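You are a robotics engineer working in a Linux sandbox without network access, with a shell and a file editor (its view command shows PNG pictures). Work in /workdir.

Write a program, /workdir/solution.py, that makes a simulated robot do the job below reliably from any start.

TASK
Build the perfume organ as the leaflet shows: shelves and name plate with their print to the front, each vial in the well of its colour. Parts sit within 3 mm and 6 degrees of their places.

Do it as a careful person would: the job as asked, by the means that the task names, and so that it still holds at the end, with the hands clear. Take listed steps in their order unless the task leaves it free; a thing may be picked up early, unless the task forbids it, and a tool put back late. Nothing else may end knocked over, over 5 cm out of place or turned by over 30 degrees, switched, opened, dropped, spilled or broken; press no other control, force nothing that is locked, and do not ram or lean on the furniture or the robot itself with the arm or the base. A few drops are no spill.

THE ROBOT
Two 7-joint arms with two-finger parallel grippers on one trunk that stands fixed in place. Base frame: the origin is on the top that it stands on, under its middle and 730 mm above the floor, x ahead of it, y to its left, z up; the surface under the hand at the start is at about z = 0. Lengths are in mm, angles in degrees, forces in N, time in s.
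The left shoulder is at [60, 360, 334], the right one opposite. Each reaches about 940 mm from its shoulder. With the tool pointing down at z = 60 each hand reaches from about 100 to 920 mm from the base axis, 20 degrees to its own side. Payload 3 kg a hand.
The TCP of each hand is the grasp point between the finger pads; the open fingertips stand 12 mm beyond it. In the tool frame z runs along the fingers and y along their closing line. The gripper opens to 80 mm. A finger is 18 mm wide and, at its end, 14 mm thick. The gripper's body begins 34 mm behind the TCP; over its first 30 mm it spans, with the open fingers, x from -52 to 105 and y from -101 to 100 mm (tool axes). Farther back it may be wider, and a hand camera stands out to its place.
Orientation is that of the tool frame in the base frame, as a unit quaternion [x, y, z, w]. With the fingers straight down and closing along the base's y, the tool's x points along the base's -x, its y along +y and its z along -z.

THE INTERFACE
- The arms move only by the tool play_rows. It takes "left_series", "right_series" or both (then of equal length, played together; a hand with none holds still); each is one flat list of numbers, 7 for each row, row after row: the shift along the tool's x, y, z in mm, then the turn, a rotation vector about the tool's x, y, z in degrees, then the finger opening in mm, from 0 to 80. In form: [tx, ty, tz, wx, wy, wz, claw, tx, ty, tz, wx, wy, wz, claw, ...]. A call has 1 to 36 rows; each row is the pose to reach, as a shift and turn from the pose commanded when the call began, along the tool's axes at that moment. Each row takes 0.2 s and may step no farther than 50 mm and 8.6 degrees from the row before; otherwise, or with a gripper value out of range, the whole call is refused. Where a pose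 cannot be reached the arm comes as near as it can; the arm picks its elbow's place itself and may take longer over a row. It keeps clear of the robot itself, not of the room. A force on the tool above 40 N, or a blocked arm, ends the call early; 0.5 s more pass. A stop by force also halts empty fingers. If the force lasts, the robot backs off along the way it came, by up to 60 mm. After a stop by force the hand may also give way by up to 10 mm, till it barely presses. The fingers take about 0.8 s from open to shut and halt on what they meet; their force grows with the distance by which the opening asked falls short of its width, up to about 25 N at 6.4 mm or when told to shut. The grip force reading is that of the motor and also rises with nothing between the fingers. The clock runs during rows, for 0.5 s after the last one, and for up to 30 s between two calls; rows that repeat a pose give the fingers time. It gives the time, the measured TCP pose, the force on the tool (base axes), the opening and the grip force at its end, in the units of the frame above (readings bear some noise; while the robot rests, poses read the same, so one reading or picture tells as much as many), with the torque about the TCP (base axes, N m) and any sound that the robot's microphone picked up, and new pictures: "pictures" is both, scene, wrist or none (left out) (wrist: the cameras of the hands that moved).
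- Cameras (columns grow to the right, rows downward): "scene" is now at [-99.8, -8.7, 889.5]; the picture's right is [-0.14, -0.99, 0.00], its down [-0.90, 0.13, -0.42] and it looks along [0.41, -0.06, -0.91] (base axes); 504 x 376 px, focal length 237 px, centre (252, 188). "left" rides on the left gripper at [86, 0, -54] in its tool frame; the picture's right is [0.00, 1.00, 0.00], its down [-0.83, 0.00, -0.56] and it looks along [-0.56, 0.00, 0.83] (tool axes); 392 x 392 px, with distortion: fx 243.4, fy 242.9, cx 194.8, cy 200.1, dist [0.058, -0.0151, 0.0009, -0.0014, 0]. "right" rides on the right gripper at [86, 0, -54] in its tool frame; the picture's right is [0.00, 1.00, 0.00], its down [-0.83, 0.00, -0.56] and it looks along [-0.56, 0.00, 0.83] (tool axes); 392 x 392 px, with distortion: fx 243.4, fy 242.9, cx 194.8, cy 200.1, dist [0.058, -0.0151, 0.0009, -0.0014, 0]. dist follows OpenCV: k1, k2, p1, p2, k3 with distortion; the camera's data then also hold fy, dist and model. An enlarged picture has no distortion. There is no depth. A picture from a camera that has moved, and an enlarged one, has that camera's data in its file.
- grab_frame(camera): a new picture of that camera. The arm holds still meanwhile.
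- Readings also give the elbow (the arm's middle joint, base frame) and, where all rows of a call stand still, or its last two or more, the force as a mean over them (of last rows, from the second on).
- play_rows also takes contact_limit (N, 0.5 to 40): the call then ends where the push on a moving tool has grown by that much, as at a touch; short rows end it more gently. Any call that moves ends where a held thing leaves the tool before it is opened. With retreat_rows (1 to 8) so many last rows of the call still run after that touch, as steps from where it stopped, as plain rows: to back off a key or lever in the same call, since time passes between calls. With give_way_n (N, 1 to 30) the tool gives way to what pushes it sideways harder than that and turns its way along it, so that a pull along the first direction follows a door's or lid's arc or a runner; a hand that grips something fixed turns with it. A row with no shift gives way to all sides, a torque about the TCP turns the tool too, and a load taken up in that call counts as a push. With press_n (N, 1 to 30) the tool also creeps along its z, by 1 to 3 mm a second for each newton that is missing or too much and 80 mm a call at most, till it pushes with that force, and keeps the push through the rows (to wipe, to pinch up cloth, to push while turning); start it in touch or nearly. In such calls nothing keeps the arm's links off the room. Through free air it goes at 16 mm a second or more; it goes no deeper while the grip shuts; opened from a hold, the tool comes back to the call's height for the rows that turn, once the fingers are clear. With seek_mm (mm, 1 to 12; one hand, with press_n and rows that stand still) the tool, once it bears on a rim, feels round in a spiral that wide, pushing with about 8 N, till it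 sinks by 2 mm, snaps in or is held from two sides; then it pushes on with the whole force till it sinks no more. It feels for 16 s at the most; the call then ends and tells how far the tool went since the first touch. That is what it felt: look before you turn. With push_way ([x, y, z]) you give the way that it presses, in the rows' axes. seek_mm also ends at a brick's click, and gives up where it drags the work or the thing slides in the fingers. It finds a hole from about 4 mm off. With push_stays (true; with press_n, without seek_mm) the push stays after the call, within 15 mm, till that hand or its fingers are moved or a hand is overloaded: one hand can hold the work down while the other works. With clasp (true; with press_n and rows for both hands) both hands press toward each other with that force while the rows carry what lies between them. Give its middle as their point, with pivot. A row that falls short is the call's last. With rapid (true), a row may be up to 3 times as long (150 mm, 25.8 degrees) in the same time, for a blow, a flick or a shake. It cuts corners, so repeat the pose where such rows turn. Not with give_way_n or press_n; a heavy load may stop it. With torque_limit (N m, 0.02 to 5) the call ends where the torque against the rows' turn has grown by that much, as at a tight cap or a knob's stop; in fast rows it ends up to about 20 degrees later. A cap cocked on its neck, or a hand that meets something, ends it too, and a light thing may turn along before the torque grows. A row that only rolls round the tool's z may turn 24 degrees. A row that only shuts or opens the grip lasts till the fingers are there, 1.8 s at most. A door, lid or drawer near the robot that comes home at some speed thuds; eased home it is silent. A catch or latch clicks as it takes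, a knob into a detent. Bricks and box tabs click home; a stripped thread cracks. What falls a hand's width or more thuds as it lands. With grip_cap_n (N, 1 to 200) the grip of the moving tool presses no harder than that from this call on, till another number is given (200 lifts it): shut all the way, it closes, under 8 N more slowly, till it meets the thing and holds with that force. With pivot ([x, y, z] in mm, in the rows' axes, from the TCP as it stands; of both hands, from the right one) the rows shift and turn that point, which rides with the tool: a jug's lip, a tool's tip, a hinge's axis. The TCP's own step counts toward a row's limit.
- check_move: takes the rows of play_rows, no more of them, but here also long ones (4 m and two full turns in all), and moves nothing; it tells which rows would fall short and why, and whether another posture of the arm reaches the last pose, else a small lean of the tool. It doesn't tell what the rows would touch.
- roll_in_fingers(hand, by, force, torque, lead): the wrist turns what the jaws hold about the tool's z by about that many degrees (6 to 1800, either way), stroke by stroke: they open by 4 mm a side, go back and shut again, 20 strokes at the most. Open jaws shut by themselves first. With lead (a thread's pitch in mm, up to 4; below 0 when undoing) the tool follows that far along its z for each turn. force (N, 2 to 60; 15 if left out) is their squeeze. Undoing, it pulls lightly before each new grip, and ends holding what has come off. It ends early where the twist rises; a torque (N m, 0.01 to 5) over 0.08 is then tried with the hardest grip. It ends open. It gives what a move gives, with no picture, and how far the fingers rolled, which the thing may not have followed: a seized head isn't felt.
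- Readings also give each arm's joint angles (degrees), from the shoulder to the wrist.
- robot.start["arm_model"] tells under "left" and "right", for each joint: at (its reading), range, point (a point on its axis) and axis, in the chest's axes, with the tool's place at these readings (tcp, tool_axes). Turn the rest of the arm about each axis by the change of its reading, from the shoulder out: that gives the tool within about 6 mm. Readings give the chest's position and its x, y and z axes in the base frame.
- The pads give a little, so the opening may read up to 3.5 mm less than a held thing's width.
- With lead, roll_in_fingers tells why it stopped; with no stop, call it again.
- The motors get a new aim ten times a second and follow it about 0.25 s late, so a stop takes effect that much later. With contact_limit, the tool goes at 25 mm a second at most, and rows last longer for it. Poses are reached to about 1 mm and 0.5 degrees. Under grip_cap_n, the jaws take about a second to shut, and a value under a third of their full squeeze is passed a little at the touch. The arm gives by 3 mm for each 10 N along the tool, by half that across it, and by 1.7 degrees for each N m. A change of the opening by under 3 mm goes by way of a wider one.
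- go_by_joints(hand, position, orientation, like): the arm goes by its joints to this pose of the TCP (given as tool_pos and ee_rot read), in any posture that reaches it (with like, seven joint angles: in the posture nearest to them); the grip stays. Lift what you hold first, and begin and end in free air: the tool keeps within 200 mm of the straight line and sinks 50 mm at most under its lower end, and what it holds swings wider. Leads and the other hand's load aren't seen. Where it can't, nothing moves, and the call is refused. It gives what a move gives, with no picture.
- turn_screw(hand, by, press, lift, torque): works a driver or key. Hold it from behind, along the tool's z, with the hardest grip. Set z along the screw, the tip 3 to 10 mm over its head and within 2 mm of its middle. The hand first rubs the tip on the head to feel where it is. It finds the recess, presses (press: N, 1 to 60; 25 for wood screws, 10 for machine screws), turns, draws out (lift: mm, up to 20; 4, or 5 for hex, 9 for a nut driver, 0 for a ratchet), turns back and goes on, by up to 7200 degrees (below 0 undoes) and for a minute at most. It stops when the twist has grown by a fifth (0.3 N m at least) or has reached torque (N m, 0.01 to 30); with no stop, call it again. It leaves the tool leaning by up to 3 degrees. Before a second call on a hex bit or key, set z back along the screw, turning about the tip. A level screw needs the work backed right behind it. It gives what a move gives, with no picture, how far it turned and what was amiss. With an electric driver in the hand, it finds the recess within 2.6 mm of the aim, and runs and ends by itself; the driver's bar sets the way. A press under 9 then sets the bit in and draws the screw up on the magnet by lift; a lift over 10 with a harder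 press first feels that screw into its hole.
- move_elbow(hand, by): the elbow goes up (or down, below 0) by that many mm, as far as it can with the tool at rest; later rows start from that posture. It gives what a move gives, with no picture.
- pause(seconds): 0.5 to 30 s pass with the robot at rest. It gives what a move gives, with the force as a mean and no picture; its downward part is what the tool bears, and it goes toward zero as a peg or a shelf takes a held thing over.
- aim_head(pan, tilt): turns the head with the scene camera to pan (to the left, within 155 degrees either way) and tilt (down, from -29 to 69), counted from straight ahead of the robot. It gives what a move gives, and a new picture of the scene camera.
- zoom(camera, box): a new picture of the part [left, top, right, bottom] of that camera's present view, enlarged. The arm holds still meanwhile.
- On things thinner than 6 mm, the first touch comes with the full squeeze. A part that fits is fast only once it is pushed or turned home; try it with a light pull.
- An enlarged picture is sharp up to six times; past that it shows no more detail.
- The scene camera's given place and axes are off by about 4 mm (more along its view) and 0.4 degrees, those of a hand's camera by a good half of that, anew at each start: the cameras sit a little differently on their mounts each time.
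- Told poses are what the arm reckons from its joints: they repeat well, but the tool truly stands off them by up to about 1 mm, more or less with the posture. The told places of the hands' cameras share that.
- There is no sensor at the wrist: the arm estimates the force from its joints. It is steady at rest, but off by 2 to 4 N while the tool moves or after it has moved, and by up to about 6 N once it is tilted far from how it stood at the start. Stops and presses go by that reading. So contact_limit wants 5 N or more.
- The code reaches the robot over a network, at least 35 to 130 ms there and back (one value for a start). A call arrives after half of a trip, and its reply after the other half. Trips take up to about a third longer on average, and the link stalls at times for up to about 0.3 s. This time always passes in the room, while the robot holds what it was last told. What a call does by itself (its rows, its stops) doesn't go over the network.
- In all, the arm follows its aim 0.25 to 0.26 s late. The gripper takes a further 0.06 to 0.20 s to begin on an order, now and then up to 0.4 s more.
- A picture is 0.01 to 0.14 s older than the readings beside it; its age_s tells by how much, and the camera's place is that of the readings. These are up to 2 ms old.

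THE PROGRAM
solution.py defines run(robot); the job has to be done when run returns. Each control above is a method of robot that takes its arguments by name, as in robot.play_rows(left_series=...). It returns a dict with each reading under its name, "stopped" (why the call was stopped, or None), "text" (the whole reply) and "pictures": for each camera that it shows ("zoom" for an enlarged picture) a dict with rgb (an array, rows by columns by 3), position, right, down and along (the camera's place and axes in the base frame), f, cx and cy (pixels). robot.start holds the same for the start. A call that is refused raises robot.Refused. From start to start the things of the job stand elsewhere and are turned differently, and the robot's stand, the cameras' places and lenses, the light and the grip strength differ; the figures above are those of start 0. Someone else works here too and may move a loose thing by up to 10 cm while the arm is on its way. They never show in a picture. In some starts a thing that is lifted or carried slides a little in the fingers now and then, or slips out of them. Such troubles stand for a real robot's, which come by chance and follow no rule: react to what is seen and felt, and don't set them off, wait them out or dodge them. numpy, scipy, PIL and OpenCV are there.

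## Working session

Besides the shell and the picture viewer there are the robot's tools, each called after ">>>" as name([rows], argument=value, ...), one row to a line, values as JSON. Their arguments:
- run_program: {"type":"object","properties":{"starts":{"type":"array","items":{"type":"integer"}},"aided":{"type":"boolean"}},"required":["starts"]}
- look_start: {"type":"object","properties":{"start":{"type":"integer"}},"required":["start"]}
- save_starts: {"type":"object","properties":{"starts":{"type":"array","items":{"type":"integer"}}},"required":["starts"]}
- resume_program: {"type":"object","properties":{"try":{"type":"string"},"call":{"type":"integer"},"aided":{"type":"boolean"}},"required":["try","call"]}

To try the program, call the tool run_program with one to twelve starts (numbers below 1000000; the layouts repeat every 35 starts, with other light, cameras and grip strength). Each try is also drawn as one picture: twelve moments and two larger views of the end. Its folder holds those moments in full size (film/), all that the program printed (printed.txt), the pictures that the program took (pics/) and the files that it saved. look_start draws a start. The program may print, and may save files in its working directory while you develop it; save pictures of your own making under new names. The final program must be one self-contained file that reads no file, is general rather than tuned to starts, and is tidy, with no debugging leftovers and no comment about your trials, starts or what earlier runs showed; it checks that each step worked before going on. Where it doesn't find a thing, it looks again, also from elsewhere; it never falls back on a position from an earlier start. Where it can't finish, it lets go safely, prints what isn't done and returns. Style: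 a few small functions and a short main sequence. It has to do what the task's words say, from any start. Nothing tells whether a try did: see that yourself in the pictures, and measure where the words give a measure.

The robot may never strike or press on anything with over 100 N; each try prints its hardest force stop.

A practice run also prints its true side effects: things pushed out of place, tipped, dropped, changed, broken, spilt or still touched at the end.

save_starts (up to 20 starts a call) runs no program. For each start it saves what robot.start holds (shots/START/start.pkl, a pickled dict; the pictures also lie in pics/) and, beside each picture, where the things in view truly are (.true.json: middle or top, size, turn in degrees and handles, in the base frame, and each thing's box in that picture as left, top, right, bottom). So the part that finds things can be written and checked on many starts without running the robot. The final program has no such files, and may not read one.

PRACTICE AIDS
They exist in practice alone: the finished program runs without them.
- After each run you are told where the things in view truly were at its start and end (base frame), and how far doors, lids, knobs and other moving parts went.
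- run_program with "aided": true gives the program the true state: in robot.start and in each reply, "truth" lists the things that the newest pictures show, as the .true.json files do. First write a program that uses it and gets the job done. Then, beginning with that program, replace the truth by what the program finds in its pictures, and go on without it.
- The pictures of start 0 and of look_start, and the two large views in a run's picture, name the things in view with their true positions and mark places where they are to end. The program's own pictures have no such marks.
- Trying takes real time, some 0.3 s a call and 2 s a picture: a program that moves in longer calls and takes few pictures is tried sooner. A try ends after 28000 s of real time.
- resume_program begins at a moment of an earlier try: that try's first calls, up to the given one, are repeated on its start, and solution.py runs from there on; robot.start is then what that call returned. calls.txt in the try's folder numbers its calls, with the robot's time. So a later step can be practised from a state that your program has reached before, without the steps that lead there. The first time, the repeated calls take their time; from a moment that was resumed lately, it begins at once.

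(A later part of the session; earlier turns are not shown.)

```bash
cd /workdir; cat src/a_geometry.py src/b_kit.py src/c_fit.py
```

```text
"""Builds the perfume organ in the order of its leaflet.

Every part is a small solid model. It is found in the head camera's pictures by colour and outline, fitted
to the edges in a hand camera's pictures, carried to its place, and looked at again once it is let go.
Poses are 4 x 4 matrices; lengths are in mm and angles in degrees.
"""
import itertools
from dataclasses import dataclass, replace
from functools import cached_property, lru_cache

import cv2
import numpy as np
from scipy.ndimage import gaussian_filter1d, maximum_filter1d
from scipy.spatial import cKDTree
from scipy.spatial.transform import Rotation


# ---------------------------------------------------------------- poses

def shift(x=0.0, y=0.0, z=0.0):
    pose = np.eye(4)
    pose[:3, 3] = x, y, z
    return pose


def turn(x=0.0, y=0.0, z=0.0):
    pose = np.eye(4)
    pose[:3, :3] = Rotation.from_rotvec([x, y, z], degrees=True).as_matrix()
    return pose


def step(six):
    return shift(*six[:3]) @ turn(*six[3:])


def inv(pose):
    return np.linalg.inv(pose)


def between(a, b):
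    """The shift and rotation vector that lead from pose a to pose b, in a's axes."""
    d = inv(a) @ b
    return np.r_[d[:3, 3], Rotation.from_matrix(d[:3, :3]).as_rotvec(degrees=True)]


def carry(pose, points):
    return points @ pose[:3, :3].T + pose[:3, 3]


def norm(v):
    return np.linalg.norm(v, axis=-1)


def unit(v):
    return v / np.maximum(norm(v), 1e-9)[..., None]


def heading(pose):
    return np.degrees(np.arctan2(pose[1, 0], pose[0, 0]))


def wrap(angle):
    return (angle + 180) % 360 - 180


def downward(yaw):
    """The tool pointing down, its camera on the side that yaw tells."""
    return turn(z=yaw) @ turn(x=180)


def straight(a, b, pitch=30.0, twist=7.0):
    """The poses on the straight way from a to b, a left out."""
    six = between(a, b)
    n = int(max(norm(six[:3]) / pitch, norm(six[3:]) / twist) + 0.999)
    return [a @ step(six * k / n) for k in range(1, n + 1)]


# ---------------------------------------------------------------- solids

def line(a, b, pitch=3.0):
    """Edge samples along a line: rows of point and direction."""
    a, b = np.array(a, float), np.array(b, float)
    n = max(2, int(norm(b - a) / pitch))
    share = (np.arange(n)[:, None] + 0.75) / (n + 0.5)
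    return np.hstack([a + share * (b - a), np.tile(unit(b - a), (n, 1))])


def loop(corners, pitch=3.0):
    return np.vstack([line(a, b, pitch) for a, b in zip(corners, np.roll(corners, -1, 0))])


def rectangle(x, y, z, half_x, half_y):
    return np.array([[x + i * half_x, y + j * half_y, z] for i, j in ((-1, -1), (1, -1), (1, 1), (-1, 1))])


def prism(corners, along, pitch=3.0):
    corners = np.array(corners, float)
    return np.vstack([loop(corners, pitch), loop(corners + along, pitch)]
                     + [line(c, c + along, pitch) for c in corners])


def circle(x, y, z, radius, n=24):
    a = np.arange(n) * 2 * np.pi / n
    c, s, o = np.cos(a), np.sin(a), np.zeros(n)
    return np.c_[x + radius * c, y + radius * s, z + o, -s, c, o]


class Shape:
    """Boxes (x0, x1, y0, y1, z0, z1) and upright rods (x, y, radius, z0, z1), with the edges that show on
    them and spots (point, normal, colour) that tell their colours."""

    def __init__(self, boxes=(), rods=(), edges=(), spots=()):
        self.boxes = np.array(boxes, float).reshape(-1, 3, 2)
        self.rods = np.array(rods, float).reshape(-1, 5)
        self.edges = np.vstack([np.zeros((0, 6)), *edges])
        self.spots = np.vstack([np.zeros((0, 9)), *spots])
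        around = [[[x - r, x + r], [y - r, y + r], [z0, z1]] for x, y, r, z0, z1 in self.rods]
        self.blocks = np.vstack([self.boxes, np.reshape(around, (-1, 3, 2))])
        self.corners = np.array([c for b in self.blocks for c in itertools.product(*b)])
        self.middle = (self.corners.min(0) + self.corners.max(0)) / 2

    @cached_property
    def wire(self):
        """Points along the edges of the solid's boxes and round its rods."""
        cages = [prism(rectangle(*b[:2].mean(1), b[2, 0], *np.ptp(b[:2], axis=1) / 2), (0, 0, np.ptp(b[2])), 6.0)
                 for b in self.boxes]
        rings = [circle(x, y, z, r, 16) for x, y, r, z0, z1 in self.rods for z in np.linspace(z0, z1, 4)]
        return np.vstack(cages + rings)[:, :3]

    def distance(self, points):
        """How far points lie outside the solid; below zero inside."""
        x, y, z = np.moveaxis(points, -1, 0)
        d = np.full(x.shape, np.inf)
        for (x0, x1), (y0, y1), (z0, z1) in self.boxes:
            d = np.minimum(d, np.max([x0 - x, x - x1, y0 - y, y - y1, z0 - z, z - z1], 0))
        for x0, y0, r, z0, z1 in self.rods:
            d = np.minimum(d, np.max([np.hypot(x - x0, y - y0) - r, z0 - z, z - z1], 0))
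        return d

    def outline(self, eye):
        """The edges, with the flanks of the rods as they show from the eye."""
        flanks = []
        for x, y, r, z0, z1 in self.rods:
            way = np.arctan2(eye[1] - y, eye[0] - x)
            half = np.arccos(min(1.0, r / np.hypot(eye[0] - x, eye[1] - y)))
            for a in (way - half, way + half):
                foot = x + r * np.cos(a), y + r * np.sin(a)
                flanks.append(line((*foot, z0 + 1), (*foot, z1 - 1), 2.0))
        return np.vstack([self.edges, *flanks])


def clearance(shape, pose, solids, enough=30.0):
    """The least gap between a solid and the other solids (shape, pose)."""
    least, box = enough, carry(pose, shape.corners)
    for other, place in solids:
        other_box = carry(place, other.corners)
        if max(*(box.min(0) - other_box.max(0)), *(other_box.min(0) - box.max(0))) < least:
            seen_from_other = inv(place) @ pose
            least = min(least, other.distance(carry(seen_from_other, shape.wire)).min(),
                        shape.distance(carry(inv(seen_from_other), other.wire)).min())
    return least


# ---------------------------------------------------------------- the kit
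# A part's frame: the origin under its middle, x to the right as seen from the front, y to the back, z up.

BASE_TOP, SLOT_FLOOR, SIDE_X, SIDE_Y, PLATE_Y, PLATE_FLOOR = 16.0, 6.0, 95.0, 16.0, -72.0, 7.0
STEP_Y, STEP_Z, PEG = (44.0, 0.0, -44.0), (82.0, 54.0, 26.0), 14.0
SHELF_TOP, WELL_X, WELL_FLOOR = 16.0, (-56.0, 0.0, 56.0), 6.0
VIAL_TOP, PLATE_TOP, TRAY_TOP = 68.0, 34.0, 12.0
LEAFLET = {"cream": ("yellow", "orange", "green"), "rose": ("pink", "purple", "white"),
           "teal": ("black", "red", "blue")}
COLOURS = {  # CIE Lab of a face that looks up, where the table is a grey of 170
    "table": (70, 0, 0), "tray": (59, 4, 15),
    "wood": (55, 6, 24), "walnut": (36, 4, 5), "slot": (14, 1, 1), "gold": (69, 2, 42), "enamel": (18, -4, 5),
    "cream": (82, -1, 11), "rose": (65, 19, 2), "teal": (39, -12, 2), "glass": (20, 9, 9),
    "yellow": (76, -2, 62), "orange": (55, 30, 47), "green": (57, -37, 30), "pink": (55, 42, -4), "white": (87, -1, 0),
    "purple": (38, 30, -36), "black": (22, 1, -1), "red": (46, 44, 25), "blue": (40, 11, -42)}
UP, FRONT, BACK = (0, 0, 1), (0, -1, 0), (0, 1, 0)


def patch(colour, normal, xs, ys, zs):
    return np.array([[*point, *normal, *COLOURS[colour]] for point in itertools.product(xs, ys, zs)])


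def belt(colour, radius, zs):
    return np.vstack([patch(colour, (x / radius, y / radius, 0), [x], [y], zs) for x, y in circle(0, 0, 0, radius, 8)[:, :2]])


def upright(x, y, z, half_x, half_z):
    return rectangle(x, z, y, half_x, half_z)[:, [0, 2, 1]]


def base_shape():
    slots = [rectangle(x, SIDE_Y, BASE_TOP, 4.5, 66.45) for x in (-SIDE_X, SIDE_X)]
    slots.append(rectangle(0, PLATE_Y, BASE_TOP, 70.45, 3.45))
    return Shape(boxes=[(-115, 115, -92, 92, 0, BASE_TOP)],
                 edges=[prism(rectangle(0, 0, 0, 114.9, 91.9), (0, 0, BASE_TOP), 5.0), *map(loop, slots)],
                 spots=[patch("walnut", UP, (0, -108, -55, 55, 108), (0, -85, 85), [BASE_TOP]),
                        patch("slot", UP, (-SIDE_X, SIDE_X), (-40, 16, 72), [BASE_TOP]),
                        patch("slot", UP, (-60, -20, 20, 60), [PLATE_Y], [BASE_TOP])])


def side_shape():
    steps = list(zip(STEP_Y, STEP_Z))
    profile = [(-4, -66, 0), (-4, 66, 0)] + [(-4, y + d, z) for y, z in steps for d in (22, -22)]
    return Shape(boxes=[(-4, 4, y - 22, 66, 0, z) for y, z in steps],
                 rods=[(0, y, 3.5, z, z + PEG - 2.5) for y, z in steps], edges=[prism(profile, (8, 0, 0), 2.5)],
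                 spots=[patch("wood", UP, [0], (y - 14, y + 14), [z]) for y, z in steps]
                 + [patch("wood", (x / 4, 0, 0), [x], [y], (15, z - 5)) for y, z in steps for x in (-4, 4)])


def shelf_shape(colour):
    rims = [circle(x, 0, SHELF_TOP, 14.3) for x in WELL_X] + [circle(x, 0, SHELF_TOP, 4.25, 12) for x in (-95, 95)]
    prints = [loop(upright(x, -21, 7.85, 22.1, 5.1), 4.0) for x in WELL_X]
    wells = list(zip(WELL_X, LEAFLET[colour]))
    return Shape(boxes=[(-108, 108, -21, 21, 0.5, SHELF_TOP)],
                 edges=[prism(rectangle(0, 0, 0.5, 108, 21), (0, 0, SHELF_TOP - 0.5), 4.0), *rims, *prints],
                 spots=[patch(colour, UP, (28, -28, -80, 80, -103, 103), (-14, 14), [SHELF_TOP]),
                        patch(colour, BACK, WELL_X, [21], [8])]
                 + [patch(hue, FRONT, [x], [-21], [8]) for x, hue in wells]
                 + [patch(hue, UP, [x], [0], [SHELF_TOP - 5]) for x, hue in wells])


def vial_shape(colour):
    rings = ((1.2, 13.35), (9, 13.7), (43, 13.7), (52.2, 10.55), (67, 10.55), (VIAL_TOP, 9.5))
    return Shape(rods=[(0, 0, 13.7, 1, 44), (0, 0, 10.55, 52.2, 67)], edges=[circle(0, 0, z, r, 32) for z, r in rings],
                 spots=[patch(colour, UP, (-4.5, 4.5), (-4.5, 4.5), [VIAL_TOP]), belt(colour, 10.55, [60]),
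                        belt(colour, 13.7, [36]), belt("glass", 13.0, [46.5])])


def plate_shape():
    ends = [line((x, -2, PLATE_TOP), (x, 2, PLATE_TOP), 0.6) for x in (-69.8, 69.8)]
    xs = (0, -64, -43, -21, 21, 43, 64)
    return Shape(boxes=[(-70, 70, -3, 3, 0, PLATE_TOP)],
                 edges=[prism(rectangle(0, 0, 0, 69.8, 2.85), (0, 0, PLATE_TOP), 2.0), *ends,
                        loop(upright(0, -3, 22, 68.3, 10.7))],
                 spots=[patch("gold", UP, xs, [0], [PLATE_TOP]), patch("gold", BACK, xs, [3], [22]),
                        patch("enamel", FRONT, xs, [-3], (15, 28.5))])


# ---------------------------------------------------------------- fitting a solid to the edges in pictures

def sample(image, pixels):
    at = (pixels - 0.5).astype(np.float32).reshape(len(pixels), -1, 2)
    return cv2.remap(image, at, None, cv2.INTER_LINEAR, borderMode=cv2.BORDER_REPLICATE).reshape(*pixels.shape[:-1], -1)


class View:
    """A picture without distortion and the pose of its camera (x right, y down, z along)."""

    def __init__(self, picture):
        self.rgb = picture["rgb"].astype(np.float32)
        self.f, self.centre = picture["f"], np.array([picture["cx"], picture["cy"]])
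        self.size = np.array(self.rgb.shape[1::-1])
        self.pose = shift(*picture["position"])
        self.pose[:3, :3] = Rotation.from_matrix(np.array([picture[k] for k in ("right", "down", "along")]).T).as_matrix()

    @property
    def eye(self):
        return self.pose[:3, 3]

    def pixels(self, points):
        p = (points - self.eye) @ self.pose[:3, :3]
        return self.f * p[..., :2] / np.maximum(p[..., 2:], 1.0) + self.centre

    def shows(self, pixels, margin=3):
        return ((pixels > margin) & (pixels < self.size - margin)).all(-1)


class Camera:
    def __init__(self, robot, name, picture):
        self.robot, self.name, self.whole = robot, name, View(picture)

    def enlarge(self, pose, points, margin=14):
        """A new picture of the part of the view that holds the points, the camera being at about that pose."""
        self.whole.pose, size = pose, self.whole.size
        pixels = np.clip(self.whole.pixels(points), 0, size)
        half = size * np.clip(((np.ptp(pixels, axis=0) / 2 + margin) / size).max(), 1 / 12, 0.5)
        middle = np.clip((pixels.min(0) + pixels.max(0)) / 2, half, size - half)
        reply = self.robot.zoom(camera=self.name, box=[float(v) for v in (*(middle - half), *(middle + half))])
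        return View(reply["pictures"]["zoom"])


def spread(shifts, turns):
    """The covariance of a pose whose shifts and turns are in doubt by that much."""
    return np.diag(np.r_[np.ones(3) * shifts, np.ones(3) * turns] ** 2)


def in_sight(points, eye, solids):
    """Which points no solid (shape, pose) hides from the eye."""
    rays = points[:, None] + unit(eye - points)[:, None] * np.r_[1.2, 2.5:20:2.5, 20:220:4.0][:, None]
    seen = np.ones(len(points), bool)
    for shape, pose in solids:
        local = carry(inv(pose), rays)
        near = ((local > shape.corners.min(0)) & (local < shape.corners.max(0))).all(-1)
        near &= norm(rays - points[:, None]) < norm(eye - points)[:, None] - 25
        seen[np.nonzero(near)[0][shape.distance(local[near]) < -0.05]] = False
    return seen


def telling_edges(shape, pose, view, solids):
    """The solid's edge samples that show in the view on their own: their places on it, pixels and directions."""
    outline = shape.outline(carry(inv(pose), view.eye))
    points = carry(pose, outline[:, :3])
    keep = view.shows(view.pixels(points))
    keep[keep] = in_sight(points[keep], view.eye, [(shape, pose), *solids])
    outline, points = outline[keep], points[keep]
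    at = view.pixels(points)
    along = unit(view.pixels(points + 0.1 * outline[:, 3:] @ pose[:3, :3].T) - at)
    pitch = 2.7 * view.f / norm(points - view.eye)
    pairs = cKDTree(at).query_pairs(3.5 + pitch.max(initial=0), output_type="ndarray")
    i, j = np.vstack([pairs, pairs[:, ::-1]]).T
    lengthwise, across = (np.abs(((at[j] - at[i]) * way).sum(1)) for way in (along[i], along[i, ::-1] * [1, -1]))
    abreast = (lengthwise < pitch[i]) & (np.abs((along[i] * along[j]).sum(1)) > 0.98) & (norm(points[j] - points[i]) > 4)
    keep = points[:, 2] > min(TRAY_TOP + 0.5, carry(pose, shape.corners)[:, 2].max() - 3)
    keep[i[abreast & (across > 0.8) & (across < 3.5)]] = False
    return outline[keep, :3], at[keep], along[keep]


class Scan:
    """The contrast across each edge sample of a solid, and how the samples move with its pose."""

    def __init__(self, shape, pose, view, solids, reach_mm):
        self.local, self.at, along = telling_edges(shape, pose, view, solids)
        self.view, self.across = view, along[:, ::-1] * [1, -1]
        self.scale = view.f / norm(carry(pose, shape.middle) - view.eye)
        self.reach = int(np.clip(reach_mm * self.scale, 5, 90))
        about = shift(*shape.middle)
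        self.slopes = np.array([self.moved(pose @ about @ step(1e-2 * e) @ inv(about)) for e in np.eye(6)]).T * 1e2
        if len(self.at):
            offsets = np.arange(-self.reach, self.reach + 1)[:, None, None] * self.across[:, None, None]
            strip = sample(view.rgb, self.at[:, None, None] + offsets + np.arange(-2, 3)[:, None] * along[:, None, None])
            self.change = norm(gaussian_filter1d(strip.mean(2), 1.0, axis=1, order=1))
            self.contrast = self.change / (self.change + 1.5 + 0.03 * gaussian_filter1d(strip.mean((2, 3)), 2.0, axis=1))

    def moved(self, pose):
        return ((self.view.pixels(carry(pose, self.local)) - self.at) * self.across).sum(1)

    def agreement(self, sixes, blur):
        """The summed contrast under the samples for each of many small steps of the pose."""
        spread = gaussian_filter1d(maximum_filter1d(self.contrast, 2 * int(blur) + 1, axis=1), max(blur, 0.5), axis=1)
        index = np.clip(np.rint(sixes @ self.slopes.T).astype(int) + self.reach, 0, 2 * self.reach)
        return spread[np.arange(len(spread)), index].sum(1)

    def nearest_edges(self):
        """Offset (px) and contrast of the best edge close to each sample."""
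        c, rows = self.change, np.arange(len(self.change))
        peak = (c[:, 1:-1] >= c[:, :-2]) & (c[:, 1:-1] > c[:, 2:])
        offsets = np.arange(1 - self.reach, self.reach)
        k = np.argmax(peak * self.contrast[:, 1:-1] / (1 + (offsets / 3.0) ** 2), 1) + 1
        a, b, d = c[rows, k - 1], c[rows, k], c[rows, k + 1]
        return k - self.reach + 0.5 * (a - d) / np.minimum(a - 2 * b + d, -1e-6), self.contrast[rows, k] * peak[rows, k - 1]


def fit(shape, guess, views, doubt, solids=()):
    """The pose near the guess at which the solid's edges lie on those in the views, and the share of them that do.
    doubt is the covariance of the guess, in the solid's axes about its middle."""
    about = shift(*shape.middle)
    rng = np.random.default_rng(0)
    sigma = np.sqrt(np.diag(doubt))
    reach = 2.5 * (sigma[:3].max() + np.radians(sigma[3:].max()) * norm(shape.corners - shape.middle).max())
    scans = [s for s in (Scan(shape, guess, v, solids, reach) for v in views) if len(s.at)]
    if sum(len(s.at) for s in scans) < 12:
        return guess, 0.0
    trust = np.linalg.inv(doubt)
    six, cloud = np.zeros(6), doubt * 1.5
    for _ in range(7):
        sixes = np.vstack([six, rng.multivariate_normal(six, cloud, 1500)])
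        blurs = [0.25 * np.sqrt(np.mean((s.slopes @ cloud * s.slopes).sum(1))) for s in scans]
        score = sum(s.agreement(sixes, b) for s, b in zip(scans, blurs)) - 0.5 * (sixes @ trust * sixes).sum(1)
        best = sixes[np.argsort(-score)[:40]]
        six, cloud = best[:10].mean(0), np.cov(best.T) + cloud * 0.02
    for tolerance in (2.5, 1.5, 1.0):
        pose = guess @ about @ step(six) @ inv(about)
        scans = [s for s in (Scan(shape, pose, v, solids, 0) for v in views) if len(s.at)]
        if not scans:
            return guess, 0.0
        slopes = np.vstack([s.slopes for s in scans])
        offsets, contrast = np.hstack([s.nearest_edges() for s in scans])
        change = np.zeros(6)
        for _ in range(8):
            miss = offsets - slopes @ change
            weight = contrast ** 2 / (1 + (miss / tolerance) ** 2) ** 2
            change = np.linalg.solve(slopes.T * weight @ slopes + trust, slopes.T * weight @ offsets - trust @ six)
        six = six + change
    close = np.abs(miss) < 1.0 + 0.25 * np.mean([s.scale for s in scans])
    return guess @ about @ step(six) @ inv(about), float(np.mean(close & (contrast > 0.3)))
```

```bash
cd /workdir; cat src/d_search.py src/e_arm.py
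```

```text
# ---------------------------------------------------------------- searching the table for a part

FAR, NEAR, WIDE = 660, 20, 540
SURE = 1.55  # the merit from which a pose is beyond doubt


def to_lab(rgb):
    return cv2.cvtColor(np.clip(rgb / 255, 0, 1).astype(np.float32), cv2.COLOR_RGB2Lab)


def tint(lab):
    """Colours in a space where shade changes the first number alone."""
    light = lab[..., :1] + 16
    return np.concatenate([30 * np.log(light), 70 * lab[..., 1:] / light], -1)


class Plan(View):
    """Pictures of the table from one place, redrawn at 1 mm a pixel as if the camera looked straight down."""

    def __init__(self, views):
        x, y, z = views[0].eye
        super().__init__(dict(rgb=np.full((FAR - NEAR, 2 * WIDE, 3), 170.0), position=(x, y, z), right=(0, -1, 0),
                              down=(-1, 0, 0), along=(0, 0, -1), f=z, cx=WIDE - y, cy=FAR - x))
        rows, columns = np.indices(self.rgb.shape[:2]) + 0.5
        table = np.dstack([FAR - rows, WIDE - columns, 0 * rows])
        for view in views:
            pixels = view.pixels(table)
            shown = view.shows(pixels, 1)
            rgb = sample(view.rgb, pixels)[shown]
            grey = rgb[(np.ptp(rgb, axis=1) < 0.2 * rgb.max(1)) & (rgb.sum(1) > np.percentile(rgb.sum(1), 40))]
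            self.rgb[shown] = rgb * 170 / np.median(grey, axis=0)
        self.grid = table[30::3, 40:-40:3].reshape(-1, 3)
        self.tints = tint(to_lab(cv2.GaussianBlur(self.rgb, (0, 0), 1.0)))
        slopes = cv2.Sobel(self.tints, -1, 1, 0) + 1j * cv2.Sobel(self.tints, -1, 0, 1)
        twice = (slopes ** 2).sum(2)
        twice /= np.abs(twice) + 50
        self.grain = cv2.GaussianBlur(np.dstack([twice.real, twice.imag]).astype(np.float32), (0, 0), 1.5)

    def bare(self, points, height=0.0):
        """Whether the bare table, or a bare tray at its height, shows at all these points."""
        pixels = self.pixels(points * [1, 1, 0] + [0, 0, height])
        off = np.abs(sample(self.tints, pixels) - tint(np.array(COLOURS["tray" if height else "table"], float))).max(1) > 6.5
        return self.shows(pixels).all() and off.mean() < (0.01 if height else 0.04)

    def colour_match(self, spots, pose, moves):
        """How well the spots that face the camera have their colours (0 to 1), for each shift of the pose."""
        points, normals = carry(pose, spots[:, :3]) + moves[:, None], spots[:, 3:6] @ pose[:3, :3].T
        facing = np.clip(4 * unit(self.eye - points[:, 0]) @ normals.T - 0.4, 0, 1)
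        expected = tint(spots[:, 6:]) - np.outer(1 - np.clip(normals[:, 2], 0, 1), [10, 0, 0])
        seen, hue = sample(self.tints, self.pixels(points)), expected * [0, 1, 1]
        paler = np.clip(((seen - expected) * hue).sum(2) / ((hue ** 2).sum(1) + 1), -0.22, 0.1)
        miss = ((seen - expected - paler[..., None] * hue) ** 2).sum(2)
        return (facing / (1 + miss / 80)).sum(1) / (facing.sum(1) + 1e-6)

    def edge_match(self, edges, pose, moves):
        """How well level edges lie along the picture's edges (-1 to 1), for each shift of the pose."""
        x, y, _ = (edges[:, 3:] @ pose[:3, :3].T).T
        grain = sample(self.grain, self.pixels(carry(pose, edges[:, :3]) + moves[:, None]))
        return (grain * np.c_[x * x - y * y, -2 * x * y]).sum(2).mean(1)

    def guesses(self, shape, rest):
        """Scores and likely poses of a solid that lies in the resting pose, somewhere and somehow turned."""
        on_top = lambda rows: in_sight(carry(rest, rows[:, :3]) + [0, 0, 5], np.array([0, 0, 3000.0]), [(shape, rest)])
        edges = shape.edges[(np.abs(shape.edges[:, 3:] @ rest[2, :3]) < 0.5) & on_top(shape.edges)]
        spots = shape.spots[on_top(shape.spots)]
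        anchor = spots[[np.argmax(spots[:, :3] @ rest[2, :3] + 1000 * spots[:, 3:6] @ rest[2, :3])]]
        edges, spots = (rows[np.linspace(0, len(rows) - 1, min(48, len(rows))).astype(int)] for rows in (edges, spots))
        rest = shift(*-carry(rest, anchor[0, :3])[:2]) @ rest
        match = np.hstack([self.colour_match(anchor, rest, some) for some in np.array_split(self.grid, 4)])
        moves = self.grid[np.argsort(-match)[:np.clip((match > 0.55).sum(), 200, 12000)]]
        for yaw in range(0, 360, 3) if len(shape.boxes) or rest[2, 2] < 0.9 else [-90]:
            pose = turn(z=yaw) @ rest
            colour = self.colour_match(spots, pose, moves)
            keep = np.argsort(-colour)[:len(moves) // 3]
            score = colour[keep] + self.edge_match(edges, pose, moves[keep])
            yield from ((score[k], shift(*moves[keep[k]]) @ pose) for k in np.argsort(-score)[:40])

    def judge(self, shape, guess, doubt, solids):
        """The fitted pose and its merit, which is 0 unless both its edges and its colours show."""
        pose, share = fit(shape, guess, [self], doubt, solids)
        spots = spots_in_sight(shape, pose, self, solids)
        colour = self.colour_match(spots, pose, np.zeros((1, 3)))[0] if len(spots) else 0
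        return (share + colour + hue_match(shape, pose, [self], solids)) * (share > 0.5 and colour > 0.35), pose

    def search(self, shape, rest, doubt, solids):
        """Judges the likeliest poses of a solid that is not where the other solids are."""
        tried = []
        for _, guess in sorted(self.guesses(shape, rest), key=lambda g: -g[0])[:1500]:
            inside = carry(guess, shape.blocks.mean(2))
            if len(tried) < 8 and all(norm(between(guess, other)) > 10 for other in tried) \
                    and all(other.distance(carry(inv(pose), inside)).min() > 1 for other, pose in solids):
                tried.append(guess)
                merit, pose = self.judge(shape, guess, doubt, solids)
                yield merit * (clearance(shape, pose, solids) > -6), pose

    def locate(self, shape, rests, doubt, solids, before=None):
        """The best merit and pose of a solid. The pose it had before stands unless another fits clearly better."""
        found = [(0 if before is None else 1.12 * self.judge(shape, before, spread(3, 1), solids)[0], before)]
        for rest in rests:
            found += self.search(shape, rest, doubt, solids)
            merit, pose = max(found, key=lambda judged: judged[0])
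            if merit > SURE:
                break
        return merit, pose


def spots_in_sight(shape, pose, view, solids):
    points, normals = carry(pose, shape.spots[:, :3]), shape.spots[:, 3:6] @ pose[:3, :3].T
    facing = (unit(view.eye - points) * normals).sum(1) > 0.2
    return shape.spots[facing & view.shows(view.pixels(points))
                       & in_sight(points + 5.5 * normals, view.eye, [(shape, pose), *solids])]


def hue_match(shape, pose, views, solids):
    """How far the hues differ from spot to spot as they should; glare and a colour cast do not change its sign."""
    matches = []
    for view in views:
        spots = spots_in_sight(shape, pose, view, solids)
        if len(spots):
            pixels = view.pixels(carry(pose, spots[:, :3]))[:, None] + [[0, 0], [1, 0], [-1, 0], [0, 1], [0, -1]]
            seen, meant = (v[:, 1:] - v[:, 1:].mean(0) for v in (tint(to_lab(sample(view.rgb, pixels)).mean(1)), tint(spots[:, 6:])))
            matches.append((seen * meant).sum() / ((meant ** 2).sum() + 2000))
    return np.mean(matches or [0])


# ---------------------------------------------------------------- the arms

WRIST, LENS = np.array([[0, 0, -220], [86, 0, -54]])  # in the tool's frame


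class Trouble(Exception):
    """A step did not go as planned."""


@lru_cache(maxsize=None)
def hand_shape(gap):
    """The hand in the tool's frame, with its fingers, body, motor, camera and wrist."""
    g = gap / 2
    finger = [(-9, 9, g, g + 14.5, -6, 12), (-10, 10, g + 5, g + 20, -14, -6), (-10.5, 10.5, g + 5, g + 26, -34, -14)]
    other = [(x0, x1, -y1, -y0, z0, z1) for x0, x1, y0, y1, z0, z1 in finger]
    return Shape(boxes=finger + other + [(-19, 19, -95, 95, -45, -34), (-22, 22, -101, 101, -110, -45),
                                         (-52, -22, -17, 17, -82, -45), (72, 108, -22, 22, -84, -48),
                                         (22, 80, -12, 12, -105, -65)], rods=[(0, 0, 46, -300, -95)])


def pad_shape(gap):
    """Those edges of the two finger pads that show sharply in the hand's camera."""
    edges = [((8.9, 1, 9.3), (8.9, 8.5, 9.3)), ((8.9, 9.5, 8.3), (8.9, 9.5, -5.8)), ((8.9, 8.5, -5.8), (8.9, 0, -5.8)),
             ((8.9, 0, -5.8), (-8.9, 0, -5.8)), ((-8.9, 0, -5.8), (-8.9, 7.5, -5.8))]
    return Shape(boxes=[(-8.8, 8.8, y, y + 9, -5.7, 9) for y in (-gap / 2 - 9, gap / 2)],
                 edges=[line(*(np.array(e) + [0, gap / 2, 0]) * [1, s, 1], 0.6) for e in edges for s in (-1, 1)])


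class Chain:
    """The joints of an arm, to tell beforehand how freely it reaches a pose."""

    def __init__(self, start, name):
        model = start["arm_model"][name]
        self.at = np.radians(model["at"])
        self.low, self.high = np.radians(model["range"]).T
        self.points, self.axes = np.add(model["point"], start["chest position"]), unit(np.array(model["axis"]))
        self.tool = shift(*np.add(model["tcp"], start["chest position"]))
        self.tool[:3, :3] = np.transpose(model["tool_axes"])

    def forward(self, joints):
        """The tool's pose and how it moves with each joint."""
        links = [np.eye(4)]
        for point, spin in zip(self.points, Rotation.from_rotvec(self.axes * (joints - self.at)[:, None]).as_matrix()):
            link = shift(*(point - spin @ point))
            link[:3, :3] = spin
            links.append(links[-1] @ link)
        pose, links = links[-1] @ self.tool, np.array(links[:-1])
        points, axes = (np.einsum("kij,kj->ki", links[:, :3, :3], v) for v in (self.points, self.axes))
        return pose, np.vstack([np.cross(axes, pose[:3, 3] - points - links[:, :3, 3]).T / 300, axes.T])

    def solve(self, goal, joints, rounds):
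        """The joints for the goal, and how far (degrees) they stay from their limits; below zero if out of reach."""
        for k in range(rounds):
            pose, slopes = self.forward(joints)
            miss = np.r_[(goal - pose)[:3, 3] / 300, Rotation.from_matrix(goal[:3, :3] @ pose[:3, :3].T).as_rotvec()]
            back = slopes.T @ np.linalg.inv(slopes @ slopes.T + 1e-4 * np.eye(6))
            urge = 0.02 / np.maximum(self.high - joints, 0.05) ** 2 - 0.02 / np.maximum(joints - self.low, 0.05) ** 2
            urge = np.clip(urge + joints * [0, 0, 0.1, 0, 0.2, 0, 0], -0.2, 0.2) * (k < rounds - 3)
            change = back @ miss - urge + back @ slopes @ urge
            joints = np.clip(joints + change / max(1, 2 * np.abs(change).max()), self.low, self.high)
        margin = np.degrees(np.minimum(joints - self.low, self.high - joints).min())
        return joints, margin if norm(miss) < 0.005 else -300 * norm(miss)

    def ease_at(self, goal):
        """The joints' margin at the goal and on the way up from it."""
        x, y, _ = goal[:3, 3] - self.points[0]
        seeds = [np.r_[np.arctan2(y, x) * self.axes[0, 2], np.radians([10, 0, 130, 0, 40, roll])] for roll in (-150, 60)]
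        joints, ease = max((self.solve(goal, seed, 24) for seed in seeds), key=lambda found: found[1])
        return min(ease, self.solve(shift(z=85) @ goal, joints, 12)[1]) if ease > 0 else ease

    def ease_along(self, poses, joints):
        least = np.inf
        for pose in poses:
            joints, margin = self.solve(pose, joints, 6)
            if (least := min(least, margin)) < 0:
                break
        return least

    def arc(self, a, b, laps):
        """Poses from a to b, the wrist going round the shoulder and the tool turning so many laps more than it has to."""
        (ra, wa), (rb, wb) = ((np.hypot(x, y), np.arctan2(y, x)) for x, y, _ in (carry(p, WRIST) - self.points[0] for p in (a, b)))
        yaw = wrap(heading(b) - heading(a)) + 360 * laps
        lean = between(a, turn(z=-yaw) @ b)[3:]
        n = int(max(norm([ra - rb, max(ra, rb) * (wa - wb), (a - b)[2, 3]]) / 38, (abs(yaw) + norm(lean)) / 7.5)) + 1
        poses = []
        for t in np.arange(1, n + 1) / n:
            r, w, ahead, _, z = np.r_[ra, wa, a[:3, 3]] * (1 - t) + np.r_[rb, wb, b[:3, 3]] * t
            pose = turn(z=yaw * t) @ a @ turn(*lean * t)
            x, y, _ = self.points[0] + [r * np.cos(w), r * np.sin(w), 0] - pose[:3, :3] @ WRIST
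            pose[:3, 3] = min(x, max(ahead, 450)), y, z
            poses += straight([a, *poses][-1], pose, 48, 8.3)
        return poses or [b]


class Arm:
    def __init__(self, robot, name):
        self.robot, self.name, self.chain = robot, name, Chain(robot.start, name)
        self.opening, self.load = 80.0, None
        self.read(robot.start)
        self.aim = self.pose
        self.camera = Camera(robot, name, robot.start["pictures"][name])
        self.mount = inv(self.pose) @ self.camera.whole.pose
        self.shoulder = self.chain.points[0]

    @property
    def rest(self):
        """Where the hand is out of the head camera's way; with a load it stays over the table."""
        outward = np.sign(self.shoulder[1])
        if not self.load:
            return shift(220, 800 * outward, 420) @ downward(180 + 60 * outward)
        x, y, _ = self.aim[:3, 3] - self.shoulder
        pose = turn(z=-np.degrees(np.arctan2(y, x))) @ self.aim
        pose[:3, 3] = 470 - pose[0, :3] @ WRIST / 2, 380 * outward, 230
        return pose

    @property
    def holds(self):
        return bool(self.load) and abs(self.gap - self.load.grip.width) < 3.8

    @property
    def solid(self):
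        return hand_shape(self.gap), self.pose

    def read(self, reply):
        self.pose = shift(*reply[self.name + "_tool_pos"])
        self.pose[:3, :3] = Rotation.from_quat(reply[self.name + "_ee_rot"]).as_matrix()
        self.gap, self.force = reply[self.name + "_finger_gap"], np.array(reply[self.name + "_ft_force"])
        self.joints = np.radians(reply[self.name + "_joint angles"])
        if self.load:
            self.load.part.pose = self.pose @ self.load.hold

    def rows(self, poses):
        series, last = [], np.zeros(3)
        for pose in poses:
            six = between(self.aim, pose)
            last = min((six[3:] + 360 * k * unit(six[3:]) for k in (-1, 0, 1)), key=lambda spin: norm(spin - last))
            series += [*six[:3], *last, self.opening]
        return {self.name + "_series": [float(v) for v in series]}

    def play(self, poses, opening=None, **options):
        """Runs through the poses; returns why it stopped early, if it did."""
        self.opening = self.opening if opening is None else opening
        while poses:
            n = len(list(itertools.takewhile(lambda p: norm(between(self.aim, p)[3:]) < 160, poses[:36])))
            reply = self.robot.play_rows(**self.rows(poses[:n]), **options)
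            self.read(reply)
            miss = between(poses[n - 1], self.pose)
            if reply["stopped"] or norm(miss) > 25:
                self.aim = self.pose
                return reply["stopped"] or f"the {self.name} arm falls short"
            self.aim, poses = poses[n - 1] @ step(miss * (0.5 if norm(miss) < 1.5 else 1.0)), poses[n:]
        return None

    def follow(self, poses, **options):
        if why := self.play(poses, **options):
            raise Trouble(why)

    def glide(self, goal, pitch=30.0, **options):
        return self.play(straight(self.aim, goal, pitch, pitch / 4.3) + [goal], **options)

    def grip(self, opening):
        self.play([self.aim] * 2, opening)

    def reaches(self, poses):
        poses = poses[:-1][::len(poses) // 30 + 1] + poses[-1:]
        return "every row is in reach" in self.robot.check_move(**self.rows(poses))["text"]

    def look(self, points):
        """A picture of the points. The camera's axes are told more finely than the tool's, so they are kept."""
        self.read(self.robot.pause(seconds=0.5))
        view = self.camera.enlarge(self.pose @ self.mount, points)
        self.pose[:3, :3] = view.pose[:3, :3] @ self.mount[:3, :3].T
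        view.pose = self.pose @ self.mount
        return view

    def calibrate(self):
        """Finds where the camera truly sits on the hand, from where the finger pads show."""
        self.grip(70.0)
        pads = pad_shape(self.gap)
        views = [self.look(carry(self.pose, corners * 1.1)) for corners in np.split(pads.corners, 2)]
        seen, share = fit(pads, self.pose, views, spread(2.5, 0.03))
        if share > 0.4:
            self.mount[:3, 3] = (inv(seen) @ self.pose @ self.mount)[:3, 3]
```

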